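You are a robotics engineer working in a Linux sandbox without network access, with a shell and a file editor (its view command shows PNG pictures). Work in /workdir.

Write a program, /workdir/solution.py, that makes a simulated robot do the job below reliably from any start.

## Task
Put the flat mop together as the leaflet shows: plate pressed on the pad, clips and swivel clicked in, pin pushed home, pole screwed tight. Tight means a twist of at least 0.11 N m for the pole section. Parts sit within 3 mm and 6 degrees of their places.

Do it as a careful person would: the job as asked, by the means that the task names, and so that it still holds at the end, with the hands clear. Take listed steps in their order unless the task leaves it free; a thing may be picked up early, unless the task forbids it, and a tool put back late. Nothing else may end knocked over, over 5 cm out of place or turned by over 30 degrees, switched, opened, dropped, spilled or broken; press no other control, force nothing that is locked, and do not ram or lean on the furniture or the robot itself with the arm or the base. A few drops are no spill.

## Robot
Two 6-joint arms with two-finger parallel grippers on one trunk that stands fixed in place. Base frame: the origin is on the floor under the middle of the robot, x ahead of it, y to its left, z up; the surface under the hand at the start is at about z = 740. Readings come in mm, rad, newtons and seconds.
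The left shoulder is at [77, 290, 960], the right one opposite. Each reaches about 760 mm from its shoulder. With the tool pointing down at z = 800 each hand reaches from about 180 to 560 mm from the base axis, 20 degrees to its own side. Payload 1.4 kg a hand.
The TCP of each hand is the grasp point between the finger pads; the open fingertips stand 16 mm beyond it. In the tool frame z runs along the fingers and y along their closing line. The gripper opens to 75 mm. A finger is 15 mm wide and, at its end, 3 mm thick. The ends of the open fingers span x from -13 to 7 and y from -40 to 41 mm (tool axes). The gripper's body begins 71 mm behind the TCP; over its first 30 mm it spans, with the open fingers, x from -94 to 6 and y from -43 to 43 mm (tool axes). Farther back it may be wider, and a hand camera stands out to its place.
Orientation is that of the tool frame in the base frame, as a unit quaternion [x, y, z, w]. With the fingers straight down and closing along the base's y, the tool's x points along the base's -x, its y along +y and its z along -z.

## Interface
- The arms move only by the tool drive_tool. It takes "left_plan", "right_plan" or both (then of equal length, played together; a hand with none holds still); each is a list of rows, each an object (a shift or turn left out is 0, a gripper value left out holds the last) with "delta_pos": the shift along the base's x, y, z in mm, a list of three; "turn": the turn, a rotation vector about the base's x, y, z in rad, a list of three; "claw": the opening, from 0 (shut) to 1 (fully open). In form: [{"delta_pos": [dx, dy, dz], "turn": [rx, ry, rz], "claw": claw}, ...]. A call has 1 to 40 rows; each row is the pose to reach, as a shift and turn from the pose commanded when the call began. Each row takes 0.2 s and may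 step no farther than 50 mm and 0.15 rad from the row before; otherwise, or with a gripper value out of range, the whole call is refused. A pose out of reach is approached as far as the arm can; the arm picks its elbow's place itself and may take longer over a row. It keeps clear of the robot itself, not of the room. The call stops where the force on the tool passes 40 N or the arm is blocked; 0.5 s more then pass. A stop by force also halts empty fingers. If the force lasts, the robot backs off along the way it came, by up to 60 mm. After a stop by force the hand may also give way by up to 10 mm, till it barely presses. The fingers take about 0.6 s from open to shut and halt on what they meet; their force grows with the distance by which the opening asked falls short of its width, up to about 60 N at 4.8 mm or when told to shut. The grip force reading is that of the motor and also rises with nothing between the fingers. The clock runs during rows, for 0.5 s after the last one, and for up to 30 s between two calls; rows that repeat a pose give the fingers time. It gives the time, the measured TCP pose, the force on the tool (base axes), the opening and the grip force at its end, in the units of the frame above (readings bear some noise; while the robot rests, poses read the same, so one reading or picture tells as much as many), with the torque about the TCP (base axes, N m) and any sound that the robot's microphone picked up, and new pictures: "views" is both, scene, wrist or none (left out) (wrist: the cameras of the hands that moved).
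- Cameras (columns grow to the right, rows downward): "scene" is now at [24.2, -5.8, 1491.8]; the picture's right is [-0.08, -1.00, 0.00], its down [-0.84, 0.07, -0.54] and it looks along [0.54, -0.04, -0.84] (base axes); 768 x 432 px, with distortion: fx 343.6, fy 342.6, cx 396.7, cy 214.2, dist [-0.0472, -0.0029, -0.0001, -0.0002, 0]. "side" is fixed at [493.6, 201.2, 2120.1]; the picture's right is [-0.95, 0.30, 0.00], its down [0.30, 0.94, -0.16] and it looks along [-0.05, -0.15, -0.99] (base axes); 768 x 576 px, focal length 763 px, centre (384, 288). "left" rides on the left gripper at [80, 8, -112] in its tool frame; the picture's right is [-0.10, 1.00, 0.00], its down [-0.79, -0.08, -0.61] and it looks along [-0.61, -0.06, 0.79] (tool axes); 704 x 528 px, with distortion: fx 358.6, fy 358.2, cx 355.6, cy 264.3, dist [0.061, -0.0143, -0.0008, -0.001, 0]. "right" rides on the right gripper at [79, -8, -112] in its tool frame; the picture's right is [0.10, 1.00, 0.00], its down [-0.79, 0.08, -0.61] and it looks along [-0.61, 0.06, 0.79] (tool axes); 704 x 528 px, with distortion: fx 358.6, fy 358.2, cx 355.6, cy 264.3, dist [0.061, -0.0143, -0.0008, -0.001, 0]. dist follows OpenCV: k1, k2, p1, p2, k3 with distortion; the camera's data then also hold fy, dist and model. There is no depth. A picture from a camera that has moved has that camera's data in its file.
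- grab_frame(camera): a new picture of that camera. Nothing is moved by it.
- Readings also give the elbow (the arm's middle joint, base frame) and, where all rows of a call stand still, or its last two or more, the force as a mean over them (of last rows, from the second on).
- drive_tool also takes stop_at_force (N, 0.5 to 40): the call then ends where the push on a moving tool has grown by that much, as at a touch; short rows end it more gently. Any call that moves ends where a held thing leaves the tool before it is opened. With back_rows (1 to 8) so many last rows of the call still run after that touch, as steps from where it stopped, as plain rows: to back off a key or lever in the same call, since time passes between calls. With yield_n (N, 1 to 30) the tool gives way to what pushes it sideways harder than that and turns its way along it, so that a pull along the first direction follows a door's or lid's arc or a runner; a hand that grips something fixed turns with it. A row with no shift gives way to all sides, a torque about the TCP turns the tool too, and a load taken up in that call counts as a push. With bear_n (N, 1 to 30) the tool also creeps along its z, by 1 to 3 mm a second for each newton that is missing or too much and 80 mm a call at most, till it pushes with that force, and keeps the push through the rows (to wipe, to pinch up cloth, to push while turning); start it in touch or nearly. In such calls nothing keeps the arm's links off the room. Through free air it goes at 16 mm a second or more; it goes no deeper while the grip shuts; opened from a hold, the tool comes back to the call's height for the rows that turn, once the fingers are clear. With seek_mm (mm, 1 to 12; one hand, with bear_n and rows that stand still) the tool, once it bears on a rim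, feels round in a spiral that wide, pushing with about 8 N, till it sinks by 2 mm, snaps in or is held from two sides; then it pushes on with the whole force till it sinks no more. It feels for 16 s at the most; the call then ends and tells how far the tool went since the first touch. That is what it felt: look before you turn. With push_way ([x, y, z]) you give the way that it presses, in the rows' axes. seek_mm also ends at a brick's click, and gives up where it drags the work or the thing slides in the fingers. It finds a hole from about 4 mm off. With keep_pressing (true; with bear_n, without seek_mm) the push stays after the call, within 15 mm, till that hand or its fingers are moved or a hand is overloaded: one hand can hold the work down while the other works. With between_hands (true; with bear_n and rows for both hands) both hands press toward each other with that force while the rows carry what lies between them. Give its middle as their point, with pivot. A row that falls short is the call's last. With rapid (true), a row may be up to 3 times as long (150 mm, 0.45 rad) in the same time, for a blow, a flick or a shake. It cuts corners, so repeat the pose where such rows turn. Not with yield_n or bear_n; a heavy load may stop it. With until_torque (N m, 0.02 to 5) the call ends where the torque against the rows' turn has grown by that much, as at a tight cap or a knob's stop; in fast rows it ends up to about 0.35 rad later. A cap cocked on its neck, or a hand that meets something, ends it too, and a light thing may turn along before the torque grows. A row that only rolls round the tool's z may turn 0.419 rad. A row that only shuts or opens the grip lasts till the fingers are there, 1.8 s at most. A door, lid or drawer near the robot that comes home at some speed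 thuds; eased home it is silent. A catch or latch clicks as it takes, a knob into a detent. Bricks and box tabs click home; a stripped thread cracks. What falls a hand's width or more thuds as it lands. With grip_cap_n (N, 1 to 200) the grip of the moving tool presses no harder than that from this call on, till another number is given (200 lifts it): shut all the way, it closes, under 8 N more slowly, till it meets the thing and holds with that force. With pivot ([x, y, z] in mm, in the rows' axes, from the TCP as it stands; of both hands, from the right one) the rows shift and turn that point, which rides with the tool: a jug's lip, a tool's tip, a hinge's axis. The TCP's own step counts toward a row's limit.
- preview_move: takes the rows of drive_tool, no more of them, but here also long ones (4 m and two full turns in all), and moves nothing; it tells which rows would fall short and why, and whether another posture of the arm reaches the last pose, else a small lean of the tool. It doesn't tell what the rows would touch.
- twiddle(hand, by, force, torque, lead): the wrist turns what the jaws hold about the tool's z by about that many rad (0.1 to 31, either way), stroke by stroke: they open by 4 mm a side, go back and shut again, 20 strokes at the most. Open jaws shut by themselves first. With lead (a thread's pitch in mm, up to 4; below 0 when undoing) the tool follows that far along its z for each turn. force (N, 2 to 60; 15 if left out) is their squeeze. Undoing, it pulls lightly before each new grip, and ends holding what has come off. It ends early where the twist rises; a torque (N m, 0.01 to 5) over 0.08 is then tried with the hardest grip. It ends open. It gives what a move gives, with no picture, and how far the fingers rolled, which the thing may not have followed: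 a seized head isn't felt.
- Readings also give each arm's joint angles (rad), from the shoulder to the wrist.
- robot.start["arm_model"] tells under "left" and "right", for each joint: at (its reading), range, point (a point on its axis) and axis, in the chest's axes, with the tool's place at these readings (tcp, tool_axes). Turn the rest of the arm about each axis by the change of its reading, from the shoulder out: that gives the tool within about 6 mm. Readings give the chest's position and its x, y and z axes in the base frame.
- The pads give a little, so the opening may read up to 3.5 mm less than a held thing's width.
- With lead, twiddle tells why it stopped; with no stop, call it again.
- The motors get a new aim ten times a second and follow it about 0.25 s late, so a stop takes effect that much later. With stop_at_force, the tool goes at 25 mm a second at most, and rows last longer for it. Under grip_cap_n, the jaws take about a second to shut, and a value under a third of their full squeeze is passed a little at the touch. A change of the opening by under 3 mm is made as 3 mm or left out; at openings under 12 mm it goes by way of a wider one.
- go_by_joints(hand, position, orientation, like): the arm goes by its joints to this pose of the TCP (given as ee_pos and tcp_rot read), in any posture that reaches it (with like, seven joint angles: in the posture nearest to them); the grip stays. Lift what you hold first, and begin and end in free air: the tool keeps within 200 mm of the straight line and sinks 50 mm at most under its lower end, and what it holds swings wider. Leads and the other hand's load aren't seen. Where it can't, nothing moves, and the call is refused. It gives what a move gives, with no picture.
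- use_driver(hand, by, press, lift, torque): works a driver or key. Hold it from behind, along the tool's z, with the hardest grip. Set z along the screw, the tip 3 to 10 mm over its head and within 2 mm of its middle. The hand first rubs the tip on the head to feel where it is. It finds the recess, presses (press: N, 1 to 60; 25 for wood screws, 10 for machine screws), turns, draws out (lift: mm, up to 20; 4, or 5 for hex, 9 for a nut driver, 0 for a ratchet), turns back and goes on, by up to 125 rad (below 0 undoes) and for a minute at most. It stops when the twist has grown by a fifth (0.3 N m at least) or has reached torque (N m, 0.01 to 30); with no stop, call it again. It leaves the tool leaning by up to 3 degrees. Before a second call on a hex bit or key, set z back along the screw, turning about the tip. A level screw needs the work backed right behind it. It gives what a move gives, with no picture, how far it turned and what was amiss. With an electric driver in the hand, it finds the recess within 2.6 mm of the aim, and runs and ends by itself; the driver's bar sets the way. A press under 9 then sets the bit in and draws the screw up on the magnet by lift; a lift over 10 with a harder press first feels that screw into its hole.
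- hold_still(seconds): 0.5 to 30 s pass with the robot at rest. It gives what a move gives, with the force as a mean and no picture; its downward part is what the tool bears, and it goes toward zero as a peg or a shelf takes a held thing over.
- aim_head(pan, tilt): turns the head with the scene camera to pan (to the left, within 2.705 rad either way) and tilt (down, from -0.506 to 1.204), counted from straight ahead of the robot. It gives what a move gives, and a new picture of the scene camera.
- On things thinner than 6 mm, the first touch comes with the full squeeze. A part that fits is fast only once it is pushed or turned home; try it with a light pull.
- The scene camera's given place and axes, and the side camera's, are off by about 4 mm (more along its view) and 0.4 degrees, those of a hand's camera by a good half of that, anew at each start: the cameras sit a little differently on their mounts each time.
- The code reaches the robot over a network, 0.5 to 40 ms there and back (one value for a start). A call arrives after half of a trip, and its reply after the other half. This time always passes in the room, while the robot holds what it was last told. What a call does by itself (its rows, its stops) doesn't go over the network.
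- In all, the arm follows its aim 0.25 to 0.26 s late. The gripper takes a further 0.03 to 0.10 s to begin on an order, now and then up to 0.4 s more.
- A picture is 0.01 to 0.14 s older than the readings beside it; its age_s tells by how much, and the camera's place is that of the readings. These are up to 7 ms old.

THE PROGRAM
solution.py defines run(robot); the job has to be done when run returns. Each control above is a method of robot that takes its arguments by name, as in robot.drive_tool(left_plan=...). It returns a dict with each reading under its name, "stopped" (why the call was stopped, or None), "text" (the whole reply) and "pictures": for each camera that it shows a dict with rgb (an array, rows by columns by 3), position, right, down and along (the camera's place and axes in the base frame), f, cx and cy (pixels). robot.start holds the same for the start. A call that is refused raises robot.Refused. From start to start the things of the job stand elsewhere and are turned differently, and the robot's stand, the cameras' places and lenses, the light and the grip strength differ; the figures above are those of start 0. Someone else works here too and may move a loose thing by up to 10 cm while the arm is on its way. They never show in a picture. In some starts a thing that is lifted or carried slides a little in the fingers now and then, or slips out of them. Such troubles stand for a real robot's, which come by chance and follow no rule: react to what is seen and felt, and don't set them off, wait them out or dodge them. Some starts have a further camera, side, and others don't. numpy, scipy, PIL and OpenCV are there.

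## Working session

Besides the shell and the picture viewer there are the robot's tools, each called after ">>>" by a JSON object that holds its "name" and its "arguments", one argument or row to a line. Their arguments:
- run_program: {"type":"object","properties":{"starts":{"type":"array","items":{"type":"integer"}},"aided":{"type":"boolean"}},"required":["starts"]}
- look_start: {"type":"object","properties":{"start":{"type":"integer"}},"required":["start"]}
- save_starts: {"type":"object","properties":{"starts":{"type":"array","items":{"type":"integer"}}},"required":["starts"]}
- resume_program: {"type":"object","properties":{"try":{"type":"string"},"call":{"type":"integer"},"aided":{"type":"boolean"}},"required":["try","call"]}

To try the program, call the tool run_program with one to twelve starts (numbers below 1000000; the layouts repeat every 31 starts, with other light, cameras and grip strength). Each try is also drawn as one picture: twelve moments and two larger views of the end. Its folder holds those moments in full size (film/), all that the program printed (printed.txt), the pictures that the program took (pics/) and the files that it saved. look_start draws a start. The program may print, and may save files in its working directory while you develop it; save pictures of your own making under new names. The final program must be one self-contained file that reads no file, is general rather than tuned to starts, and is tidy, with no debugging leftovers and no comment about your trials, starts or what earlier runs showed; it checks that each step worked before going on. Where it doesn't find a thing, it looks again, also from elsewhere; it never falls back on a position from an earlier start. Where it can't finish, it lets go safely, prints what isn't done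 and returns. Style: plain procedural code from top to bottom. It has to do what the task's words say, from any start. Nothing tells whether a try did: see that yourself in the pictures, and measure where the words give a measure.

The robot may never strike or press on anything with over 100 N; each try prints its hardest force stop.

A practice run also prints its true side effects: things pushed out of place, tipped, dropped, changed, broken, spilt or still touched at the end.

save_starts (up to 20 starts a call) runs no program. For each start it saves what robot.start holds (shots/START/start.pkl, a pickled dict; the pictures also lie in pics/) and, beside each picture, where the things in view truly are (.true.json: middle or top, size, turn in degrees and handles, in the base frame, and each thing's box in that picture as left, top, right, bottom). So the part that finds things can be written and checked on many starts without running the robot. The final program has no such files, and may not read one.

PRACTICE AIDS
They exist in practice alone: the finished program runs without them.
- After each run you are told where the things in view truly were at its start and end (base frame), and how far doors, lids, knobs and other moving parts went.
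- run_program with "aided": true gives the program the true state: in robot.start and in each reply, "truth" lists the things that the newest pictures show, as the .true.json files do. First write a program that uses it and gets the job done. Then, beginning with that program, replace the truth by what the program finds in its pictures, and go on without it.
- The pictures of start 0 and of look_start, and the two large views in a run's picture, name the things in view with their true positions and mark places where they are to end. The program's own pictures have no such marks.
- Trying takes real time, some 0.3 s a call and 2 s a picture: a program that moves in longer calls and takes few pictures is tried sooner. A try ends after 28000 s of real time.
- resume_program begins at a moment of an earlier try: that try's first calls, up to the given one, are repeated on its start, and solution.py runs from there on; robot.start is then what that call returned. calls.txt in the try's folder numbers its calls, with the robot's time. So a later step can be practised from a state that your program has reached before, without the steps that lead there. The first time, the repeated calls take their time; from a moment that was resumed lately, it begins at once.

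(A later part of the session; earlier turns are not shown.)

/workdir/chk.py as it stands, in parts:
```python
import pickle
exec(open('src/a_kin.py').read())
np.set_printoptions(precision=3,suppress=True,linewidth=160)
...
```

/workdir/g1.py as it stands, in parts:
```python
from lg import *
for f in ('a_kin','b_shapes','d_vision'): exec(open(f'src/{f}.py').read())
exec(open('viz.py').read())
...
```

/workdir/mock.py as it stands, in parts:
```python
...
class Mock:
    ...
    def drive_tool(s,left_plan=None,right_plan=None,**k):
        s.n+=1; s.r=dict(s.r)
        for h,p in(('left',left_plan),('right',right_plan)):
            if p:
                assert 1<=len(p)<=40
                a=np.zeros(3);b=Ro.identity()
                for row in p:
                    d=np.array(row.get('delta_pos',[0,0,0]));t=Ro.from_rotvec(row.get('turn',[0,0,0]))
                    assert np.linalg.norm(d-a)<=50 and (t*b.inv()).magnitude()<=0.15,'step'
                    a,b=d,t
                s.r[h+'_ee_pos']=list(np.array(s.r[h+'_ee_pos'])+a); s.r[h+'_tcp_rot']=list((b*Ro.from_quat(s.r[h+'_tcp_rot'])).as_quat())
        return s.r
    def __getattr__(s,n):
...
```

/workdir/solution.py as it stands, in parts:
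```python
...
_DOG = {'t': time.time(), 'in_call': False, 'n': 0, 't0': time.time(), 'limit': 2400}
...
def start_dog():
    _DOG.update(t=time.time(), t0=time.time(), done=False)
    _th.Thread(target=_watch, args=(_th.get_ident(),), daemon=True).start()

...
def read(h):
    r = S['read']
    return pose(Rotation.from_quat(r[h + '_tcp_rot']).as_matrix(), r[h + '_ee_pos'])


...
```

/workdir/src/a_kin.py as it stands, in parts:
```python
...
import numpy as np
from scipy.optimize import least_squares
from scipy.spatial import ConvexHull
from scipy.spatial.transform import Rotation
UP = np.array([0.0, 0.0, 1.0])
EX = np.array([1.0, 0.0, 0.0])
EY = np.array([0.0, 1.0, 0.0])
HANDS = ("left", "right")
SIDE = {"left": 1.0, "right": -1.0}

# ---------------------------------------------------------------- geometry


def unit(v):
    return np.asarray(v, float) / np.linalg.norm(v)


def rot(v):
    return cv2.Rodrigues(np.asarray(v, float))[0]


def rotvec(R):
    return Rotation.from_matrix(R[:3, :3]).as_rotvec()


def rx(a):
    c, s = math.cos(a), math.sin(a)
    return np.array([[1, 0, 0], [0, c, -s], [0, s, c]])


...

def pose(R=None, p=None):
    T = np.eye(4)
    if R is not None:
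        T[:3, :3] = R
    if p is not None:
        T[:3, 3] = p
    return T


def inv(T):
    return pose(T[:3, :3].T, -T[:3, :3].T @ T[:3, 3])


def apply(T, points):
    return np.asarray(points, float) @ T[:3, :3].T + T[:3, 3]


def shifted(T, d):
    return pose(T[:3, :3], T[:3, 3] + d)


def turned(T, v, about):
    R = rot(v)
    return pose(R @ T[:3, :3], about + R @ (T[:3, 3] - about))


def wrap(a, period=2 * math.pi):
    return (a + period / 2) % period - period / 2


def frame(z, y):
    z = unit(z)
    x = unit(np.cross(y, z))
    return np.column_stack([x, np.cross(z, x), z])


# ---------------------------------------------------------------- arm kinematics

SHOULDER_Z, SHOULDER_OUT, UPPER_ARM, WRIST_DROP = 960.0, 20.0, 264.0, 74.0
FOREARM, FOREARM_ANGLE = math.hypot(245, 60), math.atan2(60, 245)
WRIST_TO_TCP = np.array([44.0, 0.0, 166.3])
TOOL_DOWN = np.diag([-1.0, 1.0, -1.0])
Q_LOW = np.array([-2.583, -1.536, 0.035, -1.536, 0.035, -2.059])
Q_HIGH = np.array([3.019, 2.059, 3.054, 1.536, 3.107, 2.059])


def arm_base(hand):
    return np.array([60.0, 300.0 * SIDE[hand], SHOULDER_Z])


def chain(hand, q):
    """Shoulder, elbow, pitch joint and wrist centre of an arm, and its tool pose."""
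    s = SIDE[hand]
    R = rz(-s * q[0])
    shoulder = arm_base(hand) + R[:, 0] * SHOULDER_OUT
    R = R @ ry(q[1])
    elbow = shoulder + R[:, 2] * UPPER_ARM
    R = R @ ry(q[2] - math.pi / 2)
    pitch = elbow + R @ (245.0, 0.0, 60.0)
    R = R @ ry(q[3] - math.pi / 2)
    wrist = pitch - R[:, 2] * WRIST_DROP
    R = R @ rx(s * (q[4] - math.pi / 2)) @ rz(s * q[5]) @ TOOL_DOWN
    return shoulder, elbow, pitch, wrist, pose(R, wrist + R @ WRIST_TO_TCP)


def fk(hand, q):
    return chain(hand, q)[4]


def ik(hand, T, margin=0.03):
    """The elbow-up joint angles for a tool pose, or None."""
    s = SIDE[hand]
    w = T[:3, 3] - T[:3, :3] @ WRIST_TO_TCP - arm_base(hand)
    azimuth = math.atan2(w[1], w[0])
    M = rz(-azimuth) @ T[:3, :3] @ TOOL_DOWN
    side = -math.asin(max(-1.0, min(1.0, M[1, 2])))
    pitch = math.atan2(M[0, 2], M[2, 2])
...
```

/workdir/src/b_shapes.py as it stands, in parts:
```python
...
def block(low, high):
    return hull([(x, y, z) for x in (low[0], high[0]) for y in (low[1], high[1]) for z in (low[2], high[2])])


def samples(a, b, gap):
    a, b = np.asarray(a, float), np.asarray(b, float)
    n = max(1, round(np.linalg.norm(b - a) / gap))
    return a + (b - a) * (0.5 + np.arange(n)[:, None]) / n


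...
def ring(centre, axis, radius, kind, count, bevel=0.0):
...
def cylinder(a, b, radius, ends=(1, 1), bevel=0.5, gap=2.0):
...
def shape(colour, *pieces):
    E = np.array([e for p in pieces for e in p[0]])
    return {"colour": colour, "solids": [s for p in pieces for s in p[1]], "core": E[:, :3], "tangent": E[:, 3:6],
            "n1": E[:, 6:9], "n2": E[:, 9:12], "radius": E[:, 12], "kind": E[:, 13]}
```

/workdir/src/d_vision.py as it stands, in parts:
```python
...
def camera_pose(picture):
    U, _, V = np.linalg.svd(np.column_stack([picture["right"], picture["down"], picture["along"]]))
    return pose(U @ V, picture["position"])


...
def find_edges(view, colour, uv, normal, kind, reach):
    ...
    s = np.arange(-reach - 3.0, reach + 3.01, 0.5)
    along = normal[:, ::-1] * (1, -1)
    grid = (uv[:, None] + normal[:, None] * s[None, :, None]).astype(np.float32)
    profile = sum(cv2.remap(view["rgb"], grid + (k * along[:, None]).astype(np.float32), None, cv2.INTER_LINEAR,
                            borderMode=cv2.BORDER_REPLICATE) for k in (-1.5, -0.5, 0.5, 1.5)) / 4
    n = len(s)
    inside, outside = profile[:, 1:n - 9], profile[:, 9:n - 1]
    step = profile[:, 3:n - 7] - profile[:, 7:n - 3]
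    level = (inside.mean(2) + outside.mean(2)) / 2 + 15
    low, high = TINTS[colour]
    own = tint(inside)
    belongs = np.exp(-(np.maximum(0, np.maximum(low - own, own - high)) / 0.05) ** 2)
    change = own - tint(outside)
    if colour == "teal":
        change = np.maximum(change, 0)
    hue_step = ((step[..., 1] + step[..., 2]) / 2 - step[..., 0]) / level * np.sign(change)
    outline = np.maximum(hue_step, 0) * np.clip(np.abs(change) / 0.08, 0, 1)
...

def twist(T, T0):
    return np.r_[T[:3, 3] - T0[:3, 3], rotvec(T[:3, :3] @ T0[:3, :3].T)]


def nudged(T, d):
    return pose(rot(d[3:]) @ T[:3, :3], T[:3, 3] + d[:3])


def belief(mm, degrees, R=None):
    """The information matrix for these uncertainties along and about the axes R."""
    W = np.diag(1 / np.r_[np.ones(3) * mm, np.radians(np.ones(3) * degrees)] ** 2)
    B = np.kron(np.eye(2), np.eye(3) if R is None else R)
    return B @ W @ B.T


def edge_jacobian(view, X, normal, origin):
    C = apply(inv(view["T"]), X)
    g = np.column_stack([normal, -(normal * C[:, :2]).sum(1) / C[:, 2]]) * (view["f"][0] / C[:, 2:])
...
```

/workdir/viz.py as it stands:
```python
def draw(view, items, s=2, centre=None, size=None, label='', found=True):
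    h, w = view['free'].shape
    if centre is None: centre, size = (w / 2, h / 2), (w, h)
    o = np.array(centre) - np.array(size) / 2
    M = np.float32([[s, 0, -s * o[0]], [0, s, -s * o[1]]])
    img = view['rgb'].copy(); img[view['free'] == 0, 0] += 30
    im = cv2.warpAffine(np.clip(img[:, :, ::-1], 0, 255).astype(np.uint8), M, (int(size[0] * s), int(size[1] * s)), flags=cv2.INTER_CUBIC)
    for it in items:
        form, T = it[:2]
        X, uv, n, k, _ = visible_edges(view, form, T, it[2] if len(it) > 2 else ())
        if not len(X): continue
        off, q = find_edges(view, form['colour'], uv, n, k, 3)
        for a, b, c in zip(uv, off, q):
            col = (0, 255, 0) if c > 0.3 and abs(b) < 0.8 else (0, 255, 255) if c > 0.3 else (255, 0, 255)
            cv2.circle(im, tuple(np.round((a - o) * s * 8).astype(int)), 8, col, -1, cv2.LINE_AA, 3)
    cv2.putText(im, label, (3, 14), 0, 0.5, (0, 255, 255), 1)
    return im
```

```bash
cd /workdir; cp src/a_kin.py src/old_kin.py; sed -i "s/('a_kin','b_shapes','d_vision')/('old_kin','b_shapes','d_vision')/" g1.py; python3 - <<'E'
s=open('src/a_kin.py').read()
s=s[:s.index('# ---------------------------------------------------------------- arm kinematics')]
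s=s.replace('from scipy.optimize import least_squares\n','')
s=s.replace('SIDE = {"left": 1.0, "right": -1.0}\n','''SIDE = {"left": 1.0, "right": -1.0}
OTHER = {"left": "right", "right": "left"}
TABLE = 740.0
S = {}


class Trouble(Exception):
    """A step went wrong; it may be tried again after a fresh look."""

''')
a=s.index('def rx(a)');b=s.index('def pose(')
s=s[:a]+'''def spin(axis, angle):
    """Rotation matrices about the x, y or z axis (0, 1, 2) for one angle or an array of them."""
    angle = np.asarray(angle, float)
    i, j = (axis + 1) % 3, (axis + 2) % 3
    R = np.zeros(angle.shape + (3, 3))
    R[..., axis, axis] = 1
    R[..., i, i] = R[..., j, j] = np.cos(angle)
    R[..., j, i] = np.sin(angle)
    R[..., i, j] = -R[..., j, i]
    return R


'''+s[b:]
s=s.replace('''    T = np.eye(4)
    if R is not None:
        T[:3, :3] = R
    if p is not None:
        T[:3, 3] = p
    return T
''','''    R, p = np.eye(3) if R is None else np.asarray(R), np.zeros(3) if p is None else np.asarray(p)
    T = np.zeros(np.broadcast_shapes(R.shape[:-2], p.shape[:-1]) + (4, 4))
    T[..., :3, :3], T[..., :3, 3], T[..., 3, 3] = R, p, 1
    return T
''').replace("    return pose(T[:3, :3], T[:3, 3] + d)\n","    return pose(T[..., :3, :3], T[..., :3, 3] + d)\n")
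s=s.replace('def wrap(a','''def twist(T, T0):
    return np.r_[T[:3, 3] - T0[:3, 3], rotvec(T[:3, :3] @ T0[:3, :3].T)]


def nudged(T, d):
    return pose(rot(d[3:]) @ T[:3, :3], T[:3, 3] + d[:3])


def heading(T):
    return math.atan2(T[1, 0], T[0, 0])


def level(T, z):
    return pose(spin(2, heading(T)), (T[0, 3], T[1, 3], z))


def wrap(a''')
s+='''# ---------------------------------------------------------------- arm kinematics
# An arm's calibration: base shift (0-2, mm), base lean (3-4), joint offsets (5-10), sag of the
# shoulder, elbow and wrist (11-13), and the camera's shift (14-16, mm) and turn (17-19) on its mount.

SHOULDER_OUT, UPPER_ARM, WRIST_DROP = 20.0, 264.0, 74.0
FOREARM, FOREARM_ANGLE = math.hypot(245, 60), math.atan2(60, 245)
WRIST_TO_TCP = np.array([44.0, 0.0, 166.3])
TOOL_DOWN = np.diag([-1.0, 1.0, -1.0])
Q_LOW = np.array([-1.9, -1.2, 0.25, -1.536, 0.3, -2.059])
Q_HIGH = np.array([1.75, 1.9, 2.85, 1.536, 2.84, 2.059])
STIFFNESS = np.array([80.0, 80.0, 80.0, 10.0, 10.0, 10.0])
FRICTION = np.radians([0.2, 0.7, 0.5, 0.35, 0.4, 0.4])


def arm_base(hand):
    return np.array([60.0, 300.0 * SIDE[hand], 960.0])


def chain(hand, q):
    """Shoulder, elbow, pitch joint and wrist centre of the nominal arm, and its tool pose."""
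    s = SIDE[hand]
    R = spin(2, -s * q[..., 0])
    shoulder = arm_base(hand) + R[..., 0] * SHOULDER_OUT
    R = R @ spin(1, q[..., 1])
    elbow = shoulder + R[..., 2] * UPPER_ARM
    R = R @ spin(1, q[..., 2] - math.pi / 2)
    pitch = elbow + R @ (245.0, 0.0, 60.0)
    R = R @ spin(1, q[..., 3] - math.pi / 2)
    wrist = pitch - R[..., 2] * WRIST_DROP
    R = R @ spin(0, s * (q[..., 4] - math.pi / 2)) @ spin(2, s * q[..., 5]) @ TOOL_DOWN
    return shoulder, elbow, pitch, wrist, pose(R, wrist + R @ WRIST_TO_TCP)


def nominal_joints(hand, T):
    """The elbow-up joint angles of the nominal arm for tool poses, and whether it is long enough."""
    s = SIDE[hand]
    w = T[..., :3, 3] - T[..., :3, :3] @ WRIST_TO_TCP - arm_base(hand)
    azimuth = np.arctan2(w[..., 1], w[..., 0])
    M = spin(2, -azimuth) @ T[..., :3, :3] @ TOOL_DOWN
    pitch = np.arctan2(M[..., 0, 2], M[..., 2, 2])
    r = np.hypot(w[..., 0], w[..., 1]) - SHOULDER_OUT + WRIST_DROP * np.sin(pitch)
    h = w[..., 2] + WRIST_DROP * np.cos(pitch)
    d = np.clip(np.hypot(r, h), 60, UPPER_ARM + FOREARM - 0.01)
    q1 = np.arctan2(r, h) - np.arccos((d * d + UPPER_ARM ** 2 - FOREARM ** 2) / (2 * d * UPPER_ARM))
    q2 = np.arccos((d * d - UPPER_ARM ** 2 - FOREARM ** 2) / (2 * FOREARM * UPPER_ARM)) + FOREARM_ANGLE
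    q = np.stack([-s * azimuth, q1, q2, wrap(pitch - q1 - q2 + math.pi),
                  math.pi / 2 - s * np.arcsin(np.clip(M[..., 1, 2], -1, 1)), s * np.arctan2(M[..., 1, 0], M[..., 1, 1])], -1)
    return q, (d > 61) & (d < UPPER_ARM + FOREARM - 5)


def joint_error(q, c):
    """How far the links truly stand from the motors' readings: offsets and sag under their own weight."""
    pitch, side = q[..., 1] + q[..., 2] + q[..., 3] - math.pi, q[..., 4] - math.pi / 2
    wrist = -np.sin(pitch) * (1 + 0.5 * np.cos(side))
    elbow = 4.6 * np.sin(q[..., 1] + q[..., 2] - FOREARM_ANGLE) + wrist
    zero = np.zeros_like(pitch)
    return c[5:11] + np.stack([zero, c[11] * (elbow + 8.2 * np.sin(q[..., 1]) - 8.5), c[12] * (elbow - 4.5), c[13] * wrist,
                               -0.5 * c[13] * np.sin(side) * np.cos(pitch), zero], -1)


def base_error(hand, c):
    return shifted(turned(np.eye(4), (c[3], c[4], 0), arm_base(hand)), c[:3])


def calibration(hand, x=None):
    return (S["x"] if x is None else x)[20 * HANDS.index(hand):][:20]


def tool_at(hand, q, x=None):
    """Where the tool truly is at these joint readings."""
    c = calibration(hand, x)
    return base_error(hand, c) @ chain(hand, q + joint_error(q, c))[4]


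def joints_for(hand, T, margin=0.04):
    """The joint readings at which the tool truly has these poses, and whether the arm can take them."""
    c = calibration(hand)
    true, ok = nominal_joints(hand, inv(base_error(hand, c)) @ T)
    q = true - joint_error(true - joint_error(true, c), c)
    return q, ok & (q > Q_LOW + margin).all(-1) & (q < Q_HIGH - margin).all(-1) & (q[..., 2] > 0.45)


def jacobian(hand, q):
    T = tool_at(hand, q)
    return np.array([twist(U, T) for U in tool_at(hand, q + 1e-5 * np.eye(6))]).T / 1e-5
'''
open('src/a_kin.py','w').write(s)
s=open('src/d_vision.py').read()
a=s.index('def twist(');b=s.index('def belief(')
s=s[:a]+s[b:]
s=s.replace('level = (inside','light = (inside').replace('/ level','/ light')
open('src/d_vision.py','w').write(s)
open('src/old_kin.py','a').write('''

def twist(T, T0):
    return np.r_[T[:3, 3] - T0[:3, 3], rotvec(T[:3, :3] @ T0[:3, :3].T)]


def nudged(T, d):
    return pose(rot(d[3:]) @ T[:3, :3], T[:3, 3] + d[:3])
''')
E
cat > src/b_parts.py <<'E'


# The parts (mm). Upright parts have their origin in the middle of their foot; the pin has it where its
# shaft, which points along y, leaves the head.
PAD_TOP, PLATE_TOP, BOSS_TOP, SLOT_AT, HOLE_AT = 9.0, 11.0, 24.0, 135.0, 39.0
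FORMS = {
    "pad": shape("white", box((-175, -57.5, 0), (175, 57.5, PAD_TOP), gap=8)),
    "plate": shape("teal", box((-165, -47.5, 0), (165, 47.5, PLATE_TOP), 0.5, 8, gap=4),
                   ([], [block((-24.3, -20.3, PLATE_TOP), (24.3, 20.3, BOSS_TOP))]),
                   rim((SLOT_AT, 0, PLATE_TOP), 7.5, 22.4, True), rim((-SLOT_AT, 0, PLATE_TOP), 7.5, 22.4, True),
                   rim((0, 0, BOSS_TOP), 17.4, 13.4, True), rim((0, 0, BOSS_TOP), 24.3, 20.3, False)),
    "clip": shape("grey", box((-13, -31, 7.7), (13, 31, 22), 3), ([], [block((-7, -22, 0), (7, 22, 8))])),
    "fork": shape("grey", box((-17, -13, 0), (17, 13, 24), 1.5), box((-17, 6.5, 24), (17, 13, 51), 1),
                  box((-17, -13, 24), (17, -6.5, 51), 1), ring((0, 13, HOLE_AT), EY, 4.3, RIM, 16),
                  ring((0, -13, HOLE_AT), -EY, 4.3, RIM, 16)),
    "socket": shape("teal", box((-12, -6, 0), (12, 6, 27), 0.5), cylinder((0, 0, 28), (0, 0, 84), 14, (1, 1), 1)),
    "pin": shape("red", box((-8, -21, -8), (8, 0, 8), 2), cylinder((0, 0, 0), (0, 32, 0), 4, (0, 1), 2)),
    "pole": shape("teal", cylinder((0, 0, 0), (0, 0, 266), 14, gap=6)),
    "holder": shape("wood", box((-75, -40, 0), (75, 40, 36), 1, gap=5)),
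    "leaflet": shape("white", box((-210, -97, 0), (210, 97, 265), gap=20)),
}


def form_of(name):
    return FORMS[name.rstrip("12")]


def finger_edges(hand):
    """The outline of the open fingers as the hand's own camera sees it, in the tool frame."""
    edges, to_camera, s0 = [], unit((1, 0, -1)), -SIDE[hand]
    lines = [((6.15, s0 * -23.5, -63.8), (6.15, s0 * -8.5, -63.8), UP, 14), ((6.15, s0 * -2, -66), (6.15, s0 * -2, -72), s0 * EY, 6)]
    for s in (-1, 1):
        tip, neck, root = (6.54, s * 40.24, 14.66), (6.54, s * 44.98, -12.14), (6.54, s * 58.43, -44.43)
        a, b, c, d = ((x, s * 37.5, z) for x, z in ((6.54, 14.66), (-4.48, 14.66), (-16.63, 1.3), (-36.91, -30)))
        lines += [(tip, neck, s * EY, 12), (neck, root, s * EY, 20), (a, b, -s * EY, 5), (b, c, -s * EY, 10),
                  (c, d, -s * EY, 14), ((6.54, s * 38, 14.66), (6.54, s * 39.74, 14.66), UP, 3)]
    for a, b, out, count in lines:
        a, b = np.array(a), np.array(b)
        edges += [np.r_[a + (b - a) * k, unit(b - a), to_camera, out, 0, RIM] for k in np.linspace(0.12, 0.88, count)]
    return shape("dark", (edges, []))


def gripper_pieces(hand, opening):
    """The corners of the convex pieces of a gripper, in the tool frame."""
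    sections = ((15, -4.6, 2.8), (1.3, -16.7, 5.2), (-12, -25.5, 7.5), (-47, -48, 22.5), (-57, -55, 25), (-72, -64, 25))
    pieces, h, s0 = [], opening / 2, -SIDE[hand]
    for s in (-1, 1):
        for part in (sections[:3], sections[2:]):
            pieces.append([(x, s * (h + y), z) for z, far, thick in part for x in (6.6, far) for y in (0, thick)])
    for xs, ys, zs in (((-12, 6.3), (-s0 * (h + 25), s0 * (36 - h)), (-76, -63.5)), ((-94, -10), (-47, 47), (-101, -64)),
                       ((-20, 3), (-47, 47), (-101, -75))):
        pieces.append([(x, y, z) for x in xs for y in ys for z in zs])
    return [np.array(p, float) for p in pieces]
E
cat > src/c_plan.py <<'E'


# ---------------------------------------------------------------- clearance and routes

SHELF = block((-90, -430, 795), (160, 430, 862))
FIXTURES = [SHELF, block((-40, -40, 860), (40, 40, 1500)), block((900, -900, 0), (1100, 900, 2000))]
CRUISE = 850.0


def hand_balls(hand, opening):
    """Balls (x, y, z, radius) that cover a gripper, in the tool frame. The first 40 are its fingers."""
    rows = ((13.7, 1.6, (-3, 1, 5)), (6, 2.2, (-10, -3, 4.4)), (-4, 3.2, (-17, -10, -3, 3.4)), (-17, 5.5, (-23, -15, -7, 1)),
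            (-35, 9, (-31, -17, -2.5)), (-54, 12.5, (-41, -23, -6)))
    balls = [(x, s * (opening / 2 + r), z, r) for s in (-1, 1) for z, r, xs in rows for x in xs]
    wide = max(47, opening / 2 + 25)
    balls += [(x, y * (wide - 14), z, 17) for x in (-80, -56, -32, -8) for y in (-1, -0.33, 0.33, 1) for z in (-78, -90)]
    balls += [(x, s * (wide - 4), -68, 7) for x in (-90, 2) for s in (-1, 1)]
    balls += [(-44, 0, z, 38) for z in (-115, -140, -166)]
    balls += [(87, 8 * SIDE[hand], -120, 25)] + [(x, 6 * SIDE[hand], -128, 14) for x in (58, 34, 10)]
    return np.array(balls, float)


def load_balls(name, grip):
    """Balls that cover a held part, in the tool frame."""
    points = form_of(name)["core"]
    points = points[np.unique(np.round(points / 10), axis=0, return_index=True)[1]]
    radius = {"pole": 14, "socket": 9}.get(name, 3)
    if name == "pole":
        points = samples((0, 0, 6), (0, 0, 260), 12)
    return np.column_stack([apply(grip, points), np.full(len(points), radius)])


def arm_balls(hand, q, local):
    """The balls of a gripper and of its arm's links for an array of joint readings."""
    c = calibration(hand)
    shoulder, elbow, pitch, wrist, T = chain(hand, q + joint_error(q, c))
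    links = [(pitch + wrist) / 2] + [pitch + (elbow - pitch) * k for k in np.linspace(0, 1, 7)]
    links += [elbow + (shoulder - elbow) * k for k in np.linspace(0.17, 1, 6)]
    centres = np.concatenate([local[:, :3] @ T[:, :3, :3].transpose(0, 2, 1) + T[:, None, :3, 3], np.stack(links, 1)], 1)
    return apply(base_error(hand, c), centres), np.r_[local[:, 3], 46, 46, [36] * 5, 50, [36] * 5, 45]


def obstacles(skip=()):
    found = [(s["planes"], s["points"]) for s in FIXTURES]
    for name, T in S["at"].items():
        if name not in skip:
            for s in form_of(name)["solids"]:
                N = s["planes"][:, :3] @ T[:3, :3].T
                found.append((np.column_stack([N, s["planes"][:, 3] - N @ T[:3, 3]]), apply(T, s["points"])))
    return found


def gaps(centres, radii, things, near=45.0):
    """The least distance between each set of balls and some convex things, up to `near`."""
    least = np.full(len(centres), near)
    low, high = (centres - radii[:, None]).min(1) - near, (centres + radii[:, None]).max(1) + near
    for planes, points in things:
        close = np.flatnonzero((low < points.max(0)).all(1) & (high > points.min(0)).all(1))
        if len(close):
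            d = (centres[close].astype(np.float32) @ planes[:, :3].T.astype(np.float32) + planes[:, 3].astype(np.float32)).max(2)
            least[close] = np.minimum(least[close], (d - radii).min(1))
    return least


def ball_gaps(a, radii_a, b, radii_b):
    d2 = (a * a).sum(-1)[..., None] + (b * b).sum(-1)[..., None, :] - 2 * a @ np.swapaxes(b, -1, -2)
    return (np.sqrt(np.maximum(d2, 0)) - radii_a[:, None] - radii_b).min((-1, -2))


def clearance(hand, q, opening, load=None, skip=(), floor=TABLE, alone=False):
    """How far an arm and its load stay from everything else, for an array of joint readings."""
    q = np.atleast_2d(q)
    local = hand_balls(hand, opening)
    count = len(local)
    if load is not None:
        local = np.vstack([local, load_balls(*load)])
    centres, radii = arm_balls(hand, q, local)
    moving, bulky = slice(0, -5), np.r_[40:count]
    least = np.minimum(gaps(centres[:, moving], radii[moving], obstacles(skip)), (centres[..., 2] - radii).min(1) - floor)
    column = arm_base(hand) + calibration(hand)[:3] - np.outer((0, 40, 80), UP)
    own = np.concatenate([centres[:, -5:], np.broadcast_to(column, (len(q), 3, 3))], 1)
    least = np.minimum(least, ball_gaps(centres[:, :len(local)], radii[:len(local)], own, np.r_[radii[-5:], 45, 45, 45]))
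    if not alone:
        other = OTHER[hand]
        theirs, their_radii = arm_balls(other, S["q"][other][None], hand_balls(other, S["opening"][other])[::-2])
        close = np.flatnonzero(ball_gaps(centres[:, bulky[-7:]], radii[bulky[-7:]], theirs[0], their_radii) < 330)
        least[close] = np.minimum(least[close], ball_gaps(centres[close], radii, theirs[0], their_radii) - 4)
    return least


def between(a, b, step=0.03):
    return np.linspace(a, b, max(2, math.ceil(np.abs((b - a) * (1, 1, 1, 0.7, 0.6, 0.5)).max() / step) + 1))


def straight(hand, A, B, step=8.0):
    """The joint readings along a straight line of the tool, or None."""
    d = twist(B, A)
    n = math.ceil(max(1, np.linalg.norm(d[:3]) / step, np.linalg.norm(d[3:]) / 0.05))
    q, ok = joints_for(hand, np.array([nudged(A, d * k / n) for k in range(n + 1)]), 0.0)
    return q if ok.all() and np.abs(np.diff(q, axis=0)).max() < 0.3 else None


def connect(a, b, free, rng, tries):
    """Corner postures of a free way from a to b (two trees grown toward each other), or None."""
    if free(between(a, b)).all():
        return [a, b]
    trees = [([a], [-1]), ([b], [-1])]
    for attempt in range(tries):
        goal = np.clip(a + (b - a) * rng.random() + rng.normal(0, 0.25 + 0.6 * attempt / tries, 6), Q_LOW + 0.1, Q_HIGH - 0.1)
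        goal[2] = max(goal[2], 0.6)
        arrived = False
        for nodes, parents in trees[::1 if attempt % 2 else -1]:
            nearest = int(np.linalg.norm(np.array(nodes) - goal, axis=1).argmin())
            way = between(nodes[nearest], goal)
            count = int(np.cumprod(free(way)).sum())
            arrived = count == len(way)
            if count < 2 or (count < 5 and not arrived):
                arrived = False
                break
            goal = way[count - 1 if arrived else count - 3]
            nodes.append(goal)
            parents.append(nearest)
        if arrived:
            halves = []
            for nodes, parents in trees:
                chain_ = [len(nodes) - 1]
                for _ in nodes:
                    if parents[chain_[-1]] >= 0:
                        chain_.append(parents[chain_[-1]])
                halves.append([nodes[k] for k in chain_])
            corners, kept, at = halves[0][::-1] + halves[1][1:], [a], 0
            for _ in corners:
                if at < len(corners) - 1:
                    at = next(k for k in range(len(corners) - 1, at, -1) if k == at + 1 or free(between(corners[at], corners[k])).all())
                    kept.append(corners[at])
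            return kept
    return None


def route(hand, goal, opening):
    """Joint readings along a clear way to a posture: up, across above the loose parts, and down again."""
    start, load, rng = S["q"][hand], S["load"][hand], np.random.default_rng(len(S["at"]))

    def room(q, floor=TABLE):
        return clearance(hand, q, opening, load, floor=floor)

    def rise(q):
        T, least = tool_at(hand, q), min(6.0, room(q)[0]) - 1.5
        local = np.vstack([hand_balls(hand, opening)] + ([load_balls(*load)] if load else []))
        missing = CRUISE + 14 - (apply(T, local[:, :3])[:, 2] - local[:, 3]).min()
        for way in (UP, -T[:3, 2], unit(UP + 0.5 * EX), unit(UP - 0.5 * T[:3, 2] * (1, 1, 0))):
            up = straight(hand, T, shifted(T, way * max(missing, 0) / max(way[2], 0.5)))
            if up is not None and room(up).min() > least:
                return up
        return q[None]

    direct = between(start, goal)
    if np.linalg.norm(tool_at(hand, direct)[:, :3, 3] - tool_at(hand, goal)[:3, 3], axis=1).max() < 90:
        gap = room(direct)
        if gap.min() > min(10.0, gap[0] - 1, gap[-1] - 1):
            return direct
    up, down = rise(start), rise(goal)[::-1]
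    for a, b, floor, margin, tries in ((up, down, CRUISE - 12, 22, 40), (up, down, CRUISE - 12, 10, 80), (up, down, TABLE, 10, 150),
                                       (start[None], goal[None], TABLE, 6, 250)):
        ends = np.array([a[-1], b[0]])
        spare = room(ends, floor)

        def free(q):
            slack = np.minimum(spare, margin) - 1 + 25 * np.linalg.norm(q[:, None] - ends, axis=2)
            return room(q, floor) > np.minimum(margin, slack.min(1))

        corners = connect(ends[0], ends[1], free, rng, tries) if spare.min() > -3 or floor == TABLE else None
        if corners:
            return np.vstack([a] + [between(p, r) for p, r in zip(corners, corners[1:])] + [b])
    raise Trouble(f"no clear way for the {hand} arm")
E
cat > src/e_robot.py <<'E'


# ---------------------------------------------------------------- moving the arms
# The arms are commanded by joint angles, which are turned into rows of the nominal tool pose.


def call(control, **arguments):
    reply = getattr(S["robot"], control)(**arguments)
    take_readings(reply)
    return reply


def read_pose(reply, hand):
    return pose(Rotation.from_quat(reply[hand + "_tcp_rot"]).as_matrix(), reply[hand + "_ee_pos"])


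def take_readings(reply):
    for hand in HANDS:
        if hand + "_ee_pos" in reply:
            S["read"][hand] = read_pose(reply, hand)
            S["q"][hand] = (np.delete(reply[hand + "_joint angles"], 2) + nominal_joints(hand, S["read"][hand])[0]) / 2
            S["opening"][hand] = reply[hand + "_opening"]
            S["force"][hand] = np.array(reply[hand + "_contact_force"])
            S["torque"][hand] = np.array(reply[hand + "_wrist_torque"])
    S["sounds"] += [str(value) for key, value in reply.items() if "sound" in key or "heard" in key]


def tool(hand):
    return tool_at(hand, S["q"][hand])


def send(plans, **options):
    """Play joint rows {hand: (rows, opening)}; an opening of None holds the grip."""
    length = max(len(rows) for rows, _ in plans.values())
    for first in range(0, length, 40):
        arguments, ends = {}, {}
        for hand, (rows, opening) in plans.items():
            part = np.asarray(rows)[np.minimum(np.arange(first, min(first + 40, length)), len(rows) - 1)]
            steps = [twist(T, S["aim"][hand]) for T in chain(hand, part)[4]]
            grip = {} if opening is None else {"claw": float(np.clip(opening / 75, 0, 1))}
            arguments[hand + "_plan"] = [{"delta_pos": d[:3].tolist(), "turn": d[3:].tolist(), **grip} for d in steps]
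            ends[hand] = part[-1]
        reply = call("drive_tool", **arguments, **options)
        short = [str(value) for key, value in reply.items() if "out of reach" in key]
        for hand in plans:
            S["cmd"][hand] = S["q"][hand] if reply["stopped"] or short else ends[hand]
            S["aim"][hand] = chain(hand, S["cmd"][hand])[4]
            S["unsure"][hand] |= bool(reply["stopped"] or short)
        if reply["stopped"] or short:
            raise Trouble(reply["stopped"] or short[0])


def timed(hand, path, speed):
    """Rows that follow a joint path from the present command at `speed` mm a row, easing in and out."""
    path = np.vstack([S["cmd"][hand], path])
    path = np.vstack([between(a, b, 0.02) for a, b in zip(path, path[1:])])
    T = chain(hand, path)[4]
    turn = np.arccos(np.clip((np.einsum("nij,nij->n", T[1:, :3, :3], T[:-1, :3, :3]) - 1) / 2, -1, 1))
    cost = np.maximum(np.linalg.norm(np.diff(T[:, :3, 3], axis=0), axis=1) / speed, turn / min(0.14, speed / 250))
    length = np.r_[0, np.cumsum(np.maximum(cost, np.abs(np.diff(path, axis=0)).max(1) / 0.16) + 1e-9)]
    n = math.ceil(length[-1] + 1.5)
    pace = np.minimum(1, 0.4 * np.minimum(np.arange(1, n + 1), np.arange(n, 0, -1)))
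    if pace.sum() < length[-1]:
        pace = np.insert(pace, n // 2, 1.0)
    at = np.cumsum(pace) * length[-1] / pace.sum()
    return np.column_stack([np.interp(at, length, path[:, j]) for j in range(6)])


def follow(hand, path, speed=40.0, opening=None, rest=0):
    rows = timed(hand, path, speed)
    send({hand: (np.vstack([rows] + [rows[-1]] * rest), opening)})


def travel(hand, goal, opening=None):
    width = max(S["opening"][hand], opening or 0)
    follow(hand, route(hand, goal, width), 30.0 if S["load"][hand] else 42.0, opening, rest=1)


PARK = np.array([-1.5, -0.25, 1.5, 1.25, math.pi / 2, 0.0])


def clear_the_view():
    """Raise both hands above everything and swing the arms out to the sides."""
    for stage in ("up", "out"):
        plans = {}
        for hand in HANDS:
            T = tool(hand)
            if stage == "up":
                out = unit((T[:3, 3] - arm_base(hand)) * (1, 1, 0))
                goal = turned(shifted(T, UP * (1085 - T[2, 3])), np.cross(out, UP) * 0.6, T[:3, 3] * (1, 1, 0) + 1085 * UP)
                d = twist(goal, T)
                path = joints_for(hand, np.array([nudged(T, d * np.r_[[k] * 3, [k ** 1.5] * 3]) for k in np.linspace(0.1, 1, 10)]))[0]
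                path = np.clip(path, Q_LOW + 0.02, Q_HIGH - 0.02)
            else:
                path = [np.r_[S["q"][hand][0], PARK[1:]], PARK]
            plans[hand] = (timed(hand, path, 40.0), 75.0)
        send(plans)


def begin(robot):
    S.clear()
    S.update(robot=robot, at={}, sounds=[], x=PRIOR_MEAN.copy(), P=PRIOR_COV.copy(), mount={},
             **{key: {} for key in ("read", "q", "opening", "force", "torque")},
             load={hand: None for hand in HANDS}, unsure={hand: False for hand in HANDS})
    take_readings(robot.start)
    S["aim"], S["cmd"] = dict(S["read"]), dict(S["q"])
    for hand in HANDS:
        S["mount"][hand] = inv(S["read"][hand]) @ camera_pose(robot.start["pictures"][hand])
E
cat > src/x_log.py <<'E'


# ---- development logging
import pickle
LOG = []
np.set_printoptions(precision=2, suppress=True, linewidth=170)


class Spy:
    def __init__(self, robot):
        self.robot = robot; self.start = robot.start; self.Refused = robot.Refused
        self.keep('start', {}, robot.start)

    def keep(self, name, kw, r):
        e = {k: v for k, v in r.items() if k not in ('pictures', 'text')}
        e['pictures'] = {c: dict(p, rgb=cv2.imencode('.jpg', p['rgb'][:, :, ::-1], [cv2.IMWRITE_JPEG_QUALITY, 97, cv2.IMWRITE_JPEG_SAMPLING_FACTOR, cv2.IMWRITE_JPEG_SAMPLING_FACTOR_444])[1]) for c, p in r.get('pictures', {}).items()}
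        e['call'] = name; e['kw'] = kw
        e['S'] = pickle.loads(pickle.dumps({k: v for k, v in S.items() if k not in ('robot', 'views', 'P')}))
        LOG.append(e)

    def __getattr__(self, name):
        def f(**kw):
            _DOG['in_call'] = True
            try: r = getattr(self.robot, name)(**kw)
            finally: _DOG.update(in_call=False, t=time.time())
            self.keep(name, kw, r)
            return r
        return f


def note(*a):
    t = [e['time'] for e in LOG if 'time' in e]
    print(f'[{len(LOG) - 1} t={t[-1]:.0f}]', *a, flush=True)


def finish():
    _DOG['done'] = True
    print('real time', round(time.time() - _DOG['t0']), 'cpu', round(time.process_time()), 'calls', len(LOG), 'pictures', sum(len(e['pictures']) for e in LOG))
    pickle.dump(LOG, open('log.pkl', 'wb'))


def truth_things(r):
    names = {'mop pad': 'pad', 'mop plate': 'plate', 'pole socket': 'socket', 'hinge pin': 'pin', 'end clip': 'clip', 'swivel fork': 'fork', 'pole section': 'pole', 'mop parts holder': 'holder', 'mop leaflet': 'leaflet'}
    out = {}
    for t in r['truth']:
        n = names[t['name']]; R = spin(2, math.radians(t['yaw']))
        mid = {'pin': (0, 5.5, 0)}.get(n, (0, 0, t['size'][2] / 2))
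        if n == 'fork' and t['tilt'] > 45: R = R @ spin(0, math.pi / 2)
        if n == 'clip': n += '2' if 'clip1' in out else '1'
        out[n] = pose(R, np.array(t['centre']) - R @ mid)
    return out
E
cat > src/e4.py <<'E'

PRIOR_MEAN = np.zeros(52); PRIOR_COV = np.eye(52)
for k in (0, 20): PRIOR_MEAN[k] = 15; PRIOR_MEAN[k + 8] = 0.07


def run(robot):
    start_dog(); robot = Spy(robot); begin(robot)
    rng = np.random.default_rng(int(abs(robot.start['left_ee_pos'][0] * 10)))
    try:
        clear_the_view()
        seen = {}
        for pan, tilt in ((0.45, 1.0), (-0.45, 1.0), (0, 1.0)):
            r = call('aim_head', pan=pan, tilt=tilt)
            for t in r['truth']: seen[(t['name'], tuple(t['centre']))] = t
        S['at'] = truth_things({'truth': seen.values()})
        if 'leaflet' not in S['at']: S['at']['leaflet'] = pose(spin(2, math.pi / 2), (S['at']['pad'][0, 3] + 190, 0, 740))
        pl = S['at']['plate'][:3, 3]
        for h in HANDS:
            n = 0
            for attempt in range(3000):
                if n >= VIEWS: break
                cam = np.array([rng.uniform(200, 560), rng.uniform(-150, 400) * SIDE[h], rng.uniform(860, 1080)])
                d = unit(pl + rng.uniform(-50, 50, 3) * (1, 1, 0) - cam)
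                a = rng.uniform(-3.14, 3.14)
                R = frame(d, (math.cos(a), math.sin(a), 0)) @ spin(1, 0.35)
                T = pose(R, cam - R @ S['mount'][h][:3, 3])
                q, ok = joints_for(h, T, 0.1)
                if not ok or d[2] > -0.45 or clearance(h, q, 75)[0] < 28 or T[2, 3] < 800: continue
                try: travel(h, q)
                except Trouble as e: note('trouble', e); continue
                call('grab_frame', camera=h); n += 1
            travel(h, PARK)
    finally:
        finish()
VIEWS = 10
E
cat > mk.sh <<'E'
#!/bin/bash
cd /workdir; cat $(for f in "$@"; do echo src/$f.py; done) > solution.py
E
chmod +x mk.sh; ./mk.sh a_kin b_shapes b_parts c_plan d_vision e_robot x_dog x_log e4
python3 - <<'E'
s=open('/workdir/mock.py').read()
s=s.replace("list((b*Ro.from_quat(s.r[h+'_tcp_rot'])).as_quat())","list((b*Ro.from_quat(s.r[h+'_tcp_rot'])).as_quat())\n                s.r[h+'_joint angles']=list(np.insert(g['nominal_joints'](h,g['read_pose'](s.r,h))[0],2,0))")
open('/workdir/mock.py','w').write(s)
E
for s in 3 8 28; do timeout 200 python3 -u mock.py $s | tail -5; done; python3 - <<'E'
exec(open('/workdir/solution.py').read())
S['x']=PRIOR_MEAN
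print(tool_at('left',PARK))
E
```

```text
real time 1 cpu 1 calls 48 pictures 4
calls 47
real time 1 cpu 1 calls 48 pictures 4
calls 47
real time 1 cpu 1 calls 48 pictures 4
calls 47
[[  -0.06   -1.      0.04   93.48]
 [  -0.84    0.07    0.54  560.6 ]
 [  -0.54    0.     -0.84 1124.08]
 [   0.      0.      0.      1.  ]]
```

```bash
cd /workdir; ls; ls src; wc -l src/*.py; cat mk.sh
```

```text
chk.py
g1.pkl
g1.py
g2.pkl
g2.py
g3.py
g4.pkl
g4.py
g5.py
geo.py
k1.py
k2.py
k3.py
k4.py
lg.py
mk.sh
mock.py
mont.py
pics
runs
shots
solution.py
src
start0
tab.py
v
viz.py
a_kin.py
b_parts.py
b_shapes.py
c_plan.py
cut.sh
d_vision.py
e1.py
e2.py
e3.py
e4.py
e_robot.py
old_kin.py
x_dev.py
x_dog.py
x_log.py
  184 src/a_kin.py
   53 src/b_parts.py
   80 src/b_shapes.py
  175 src/c_plan.py
  162 src/d_vision.py
   40 src/e1.py
   43 src/e2.py
   32 src/e3.py
   35 src/e4.py
  108 src/e_robot.py
  140 src/old_kin.py
   99 src/x_dev.py
   21 src/x_dog.py
   51 src/x_log.py
 1223 total
#!/bin/bash
cd /workdir; cat $(for f in "$@"; do echo src/$f.py; done) > solution.py
```

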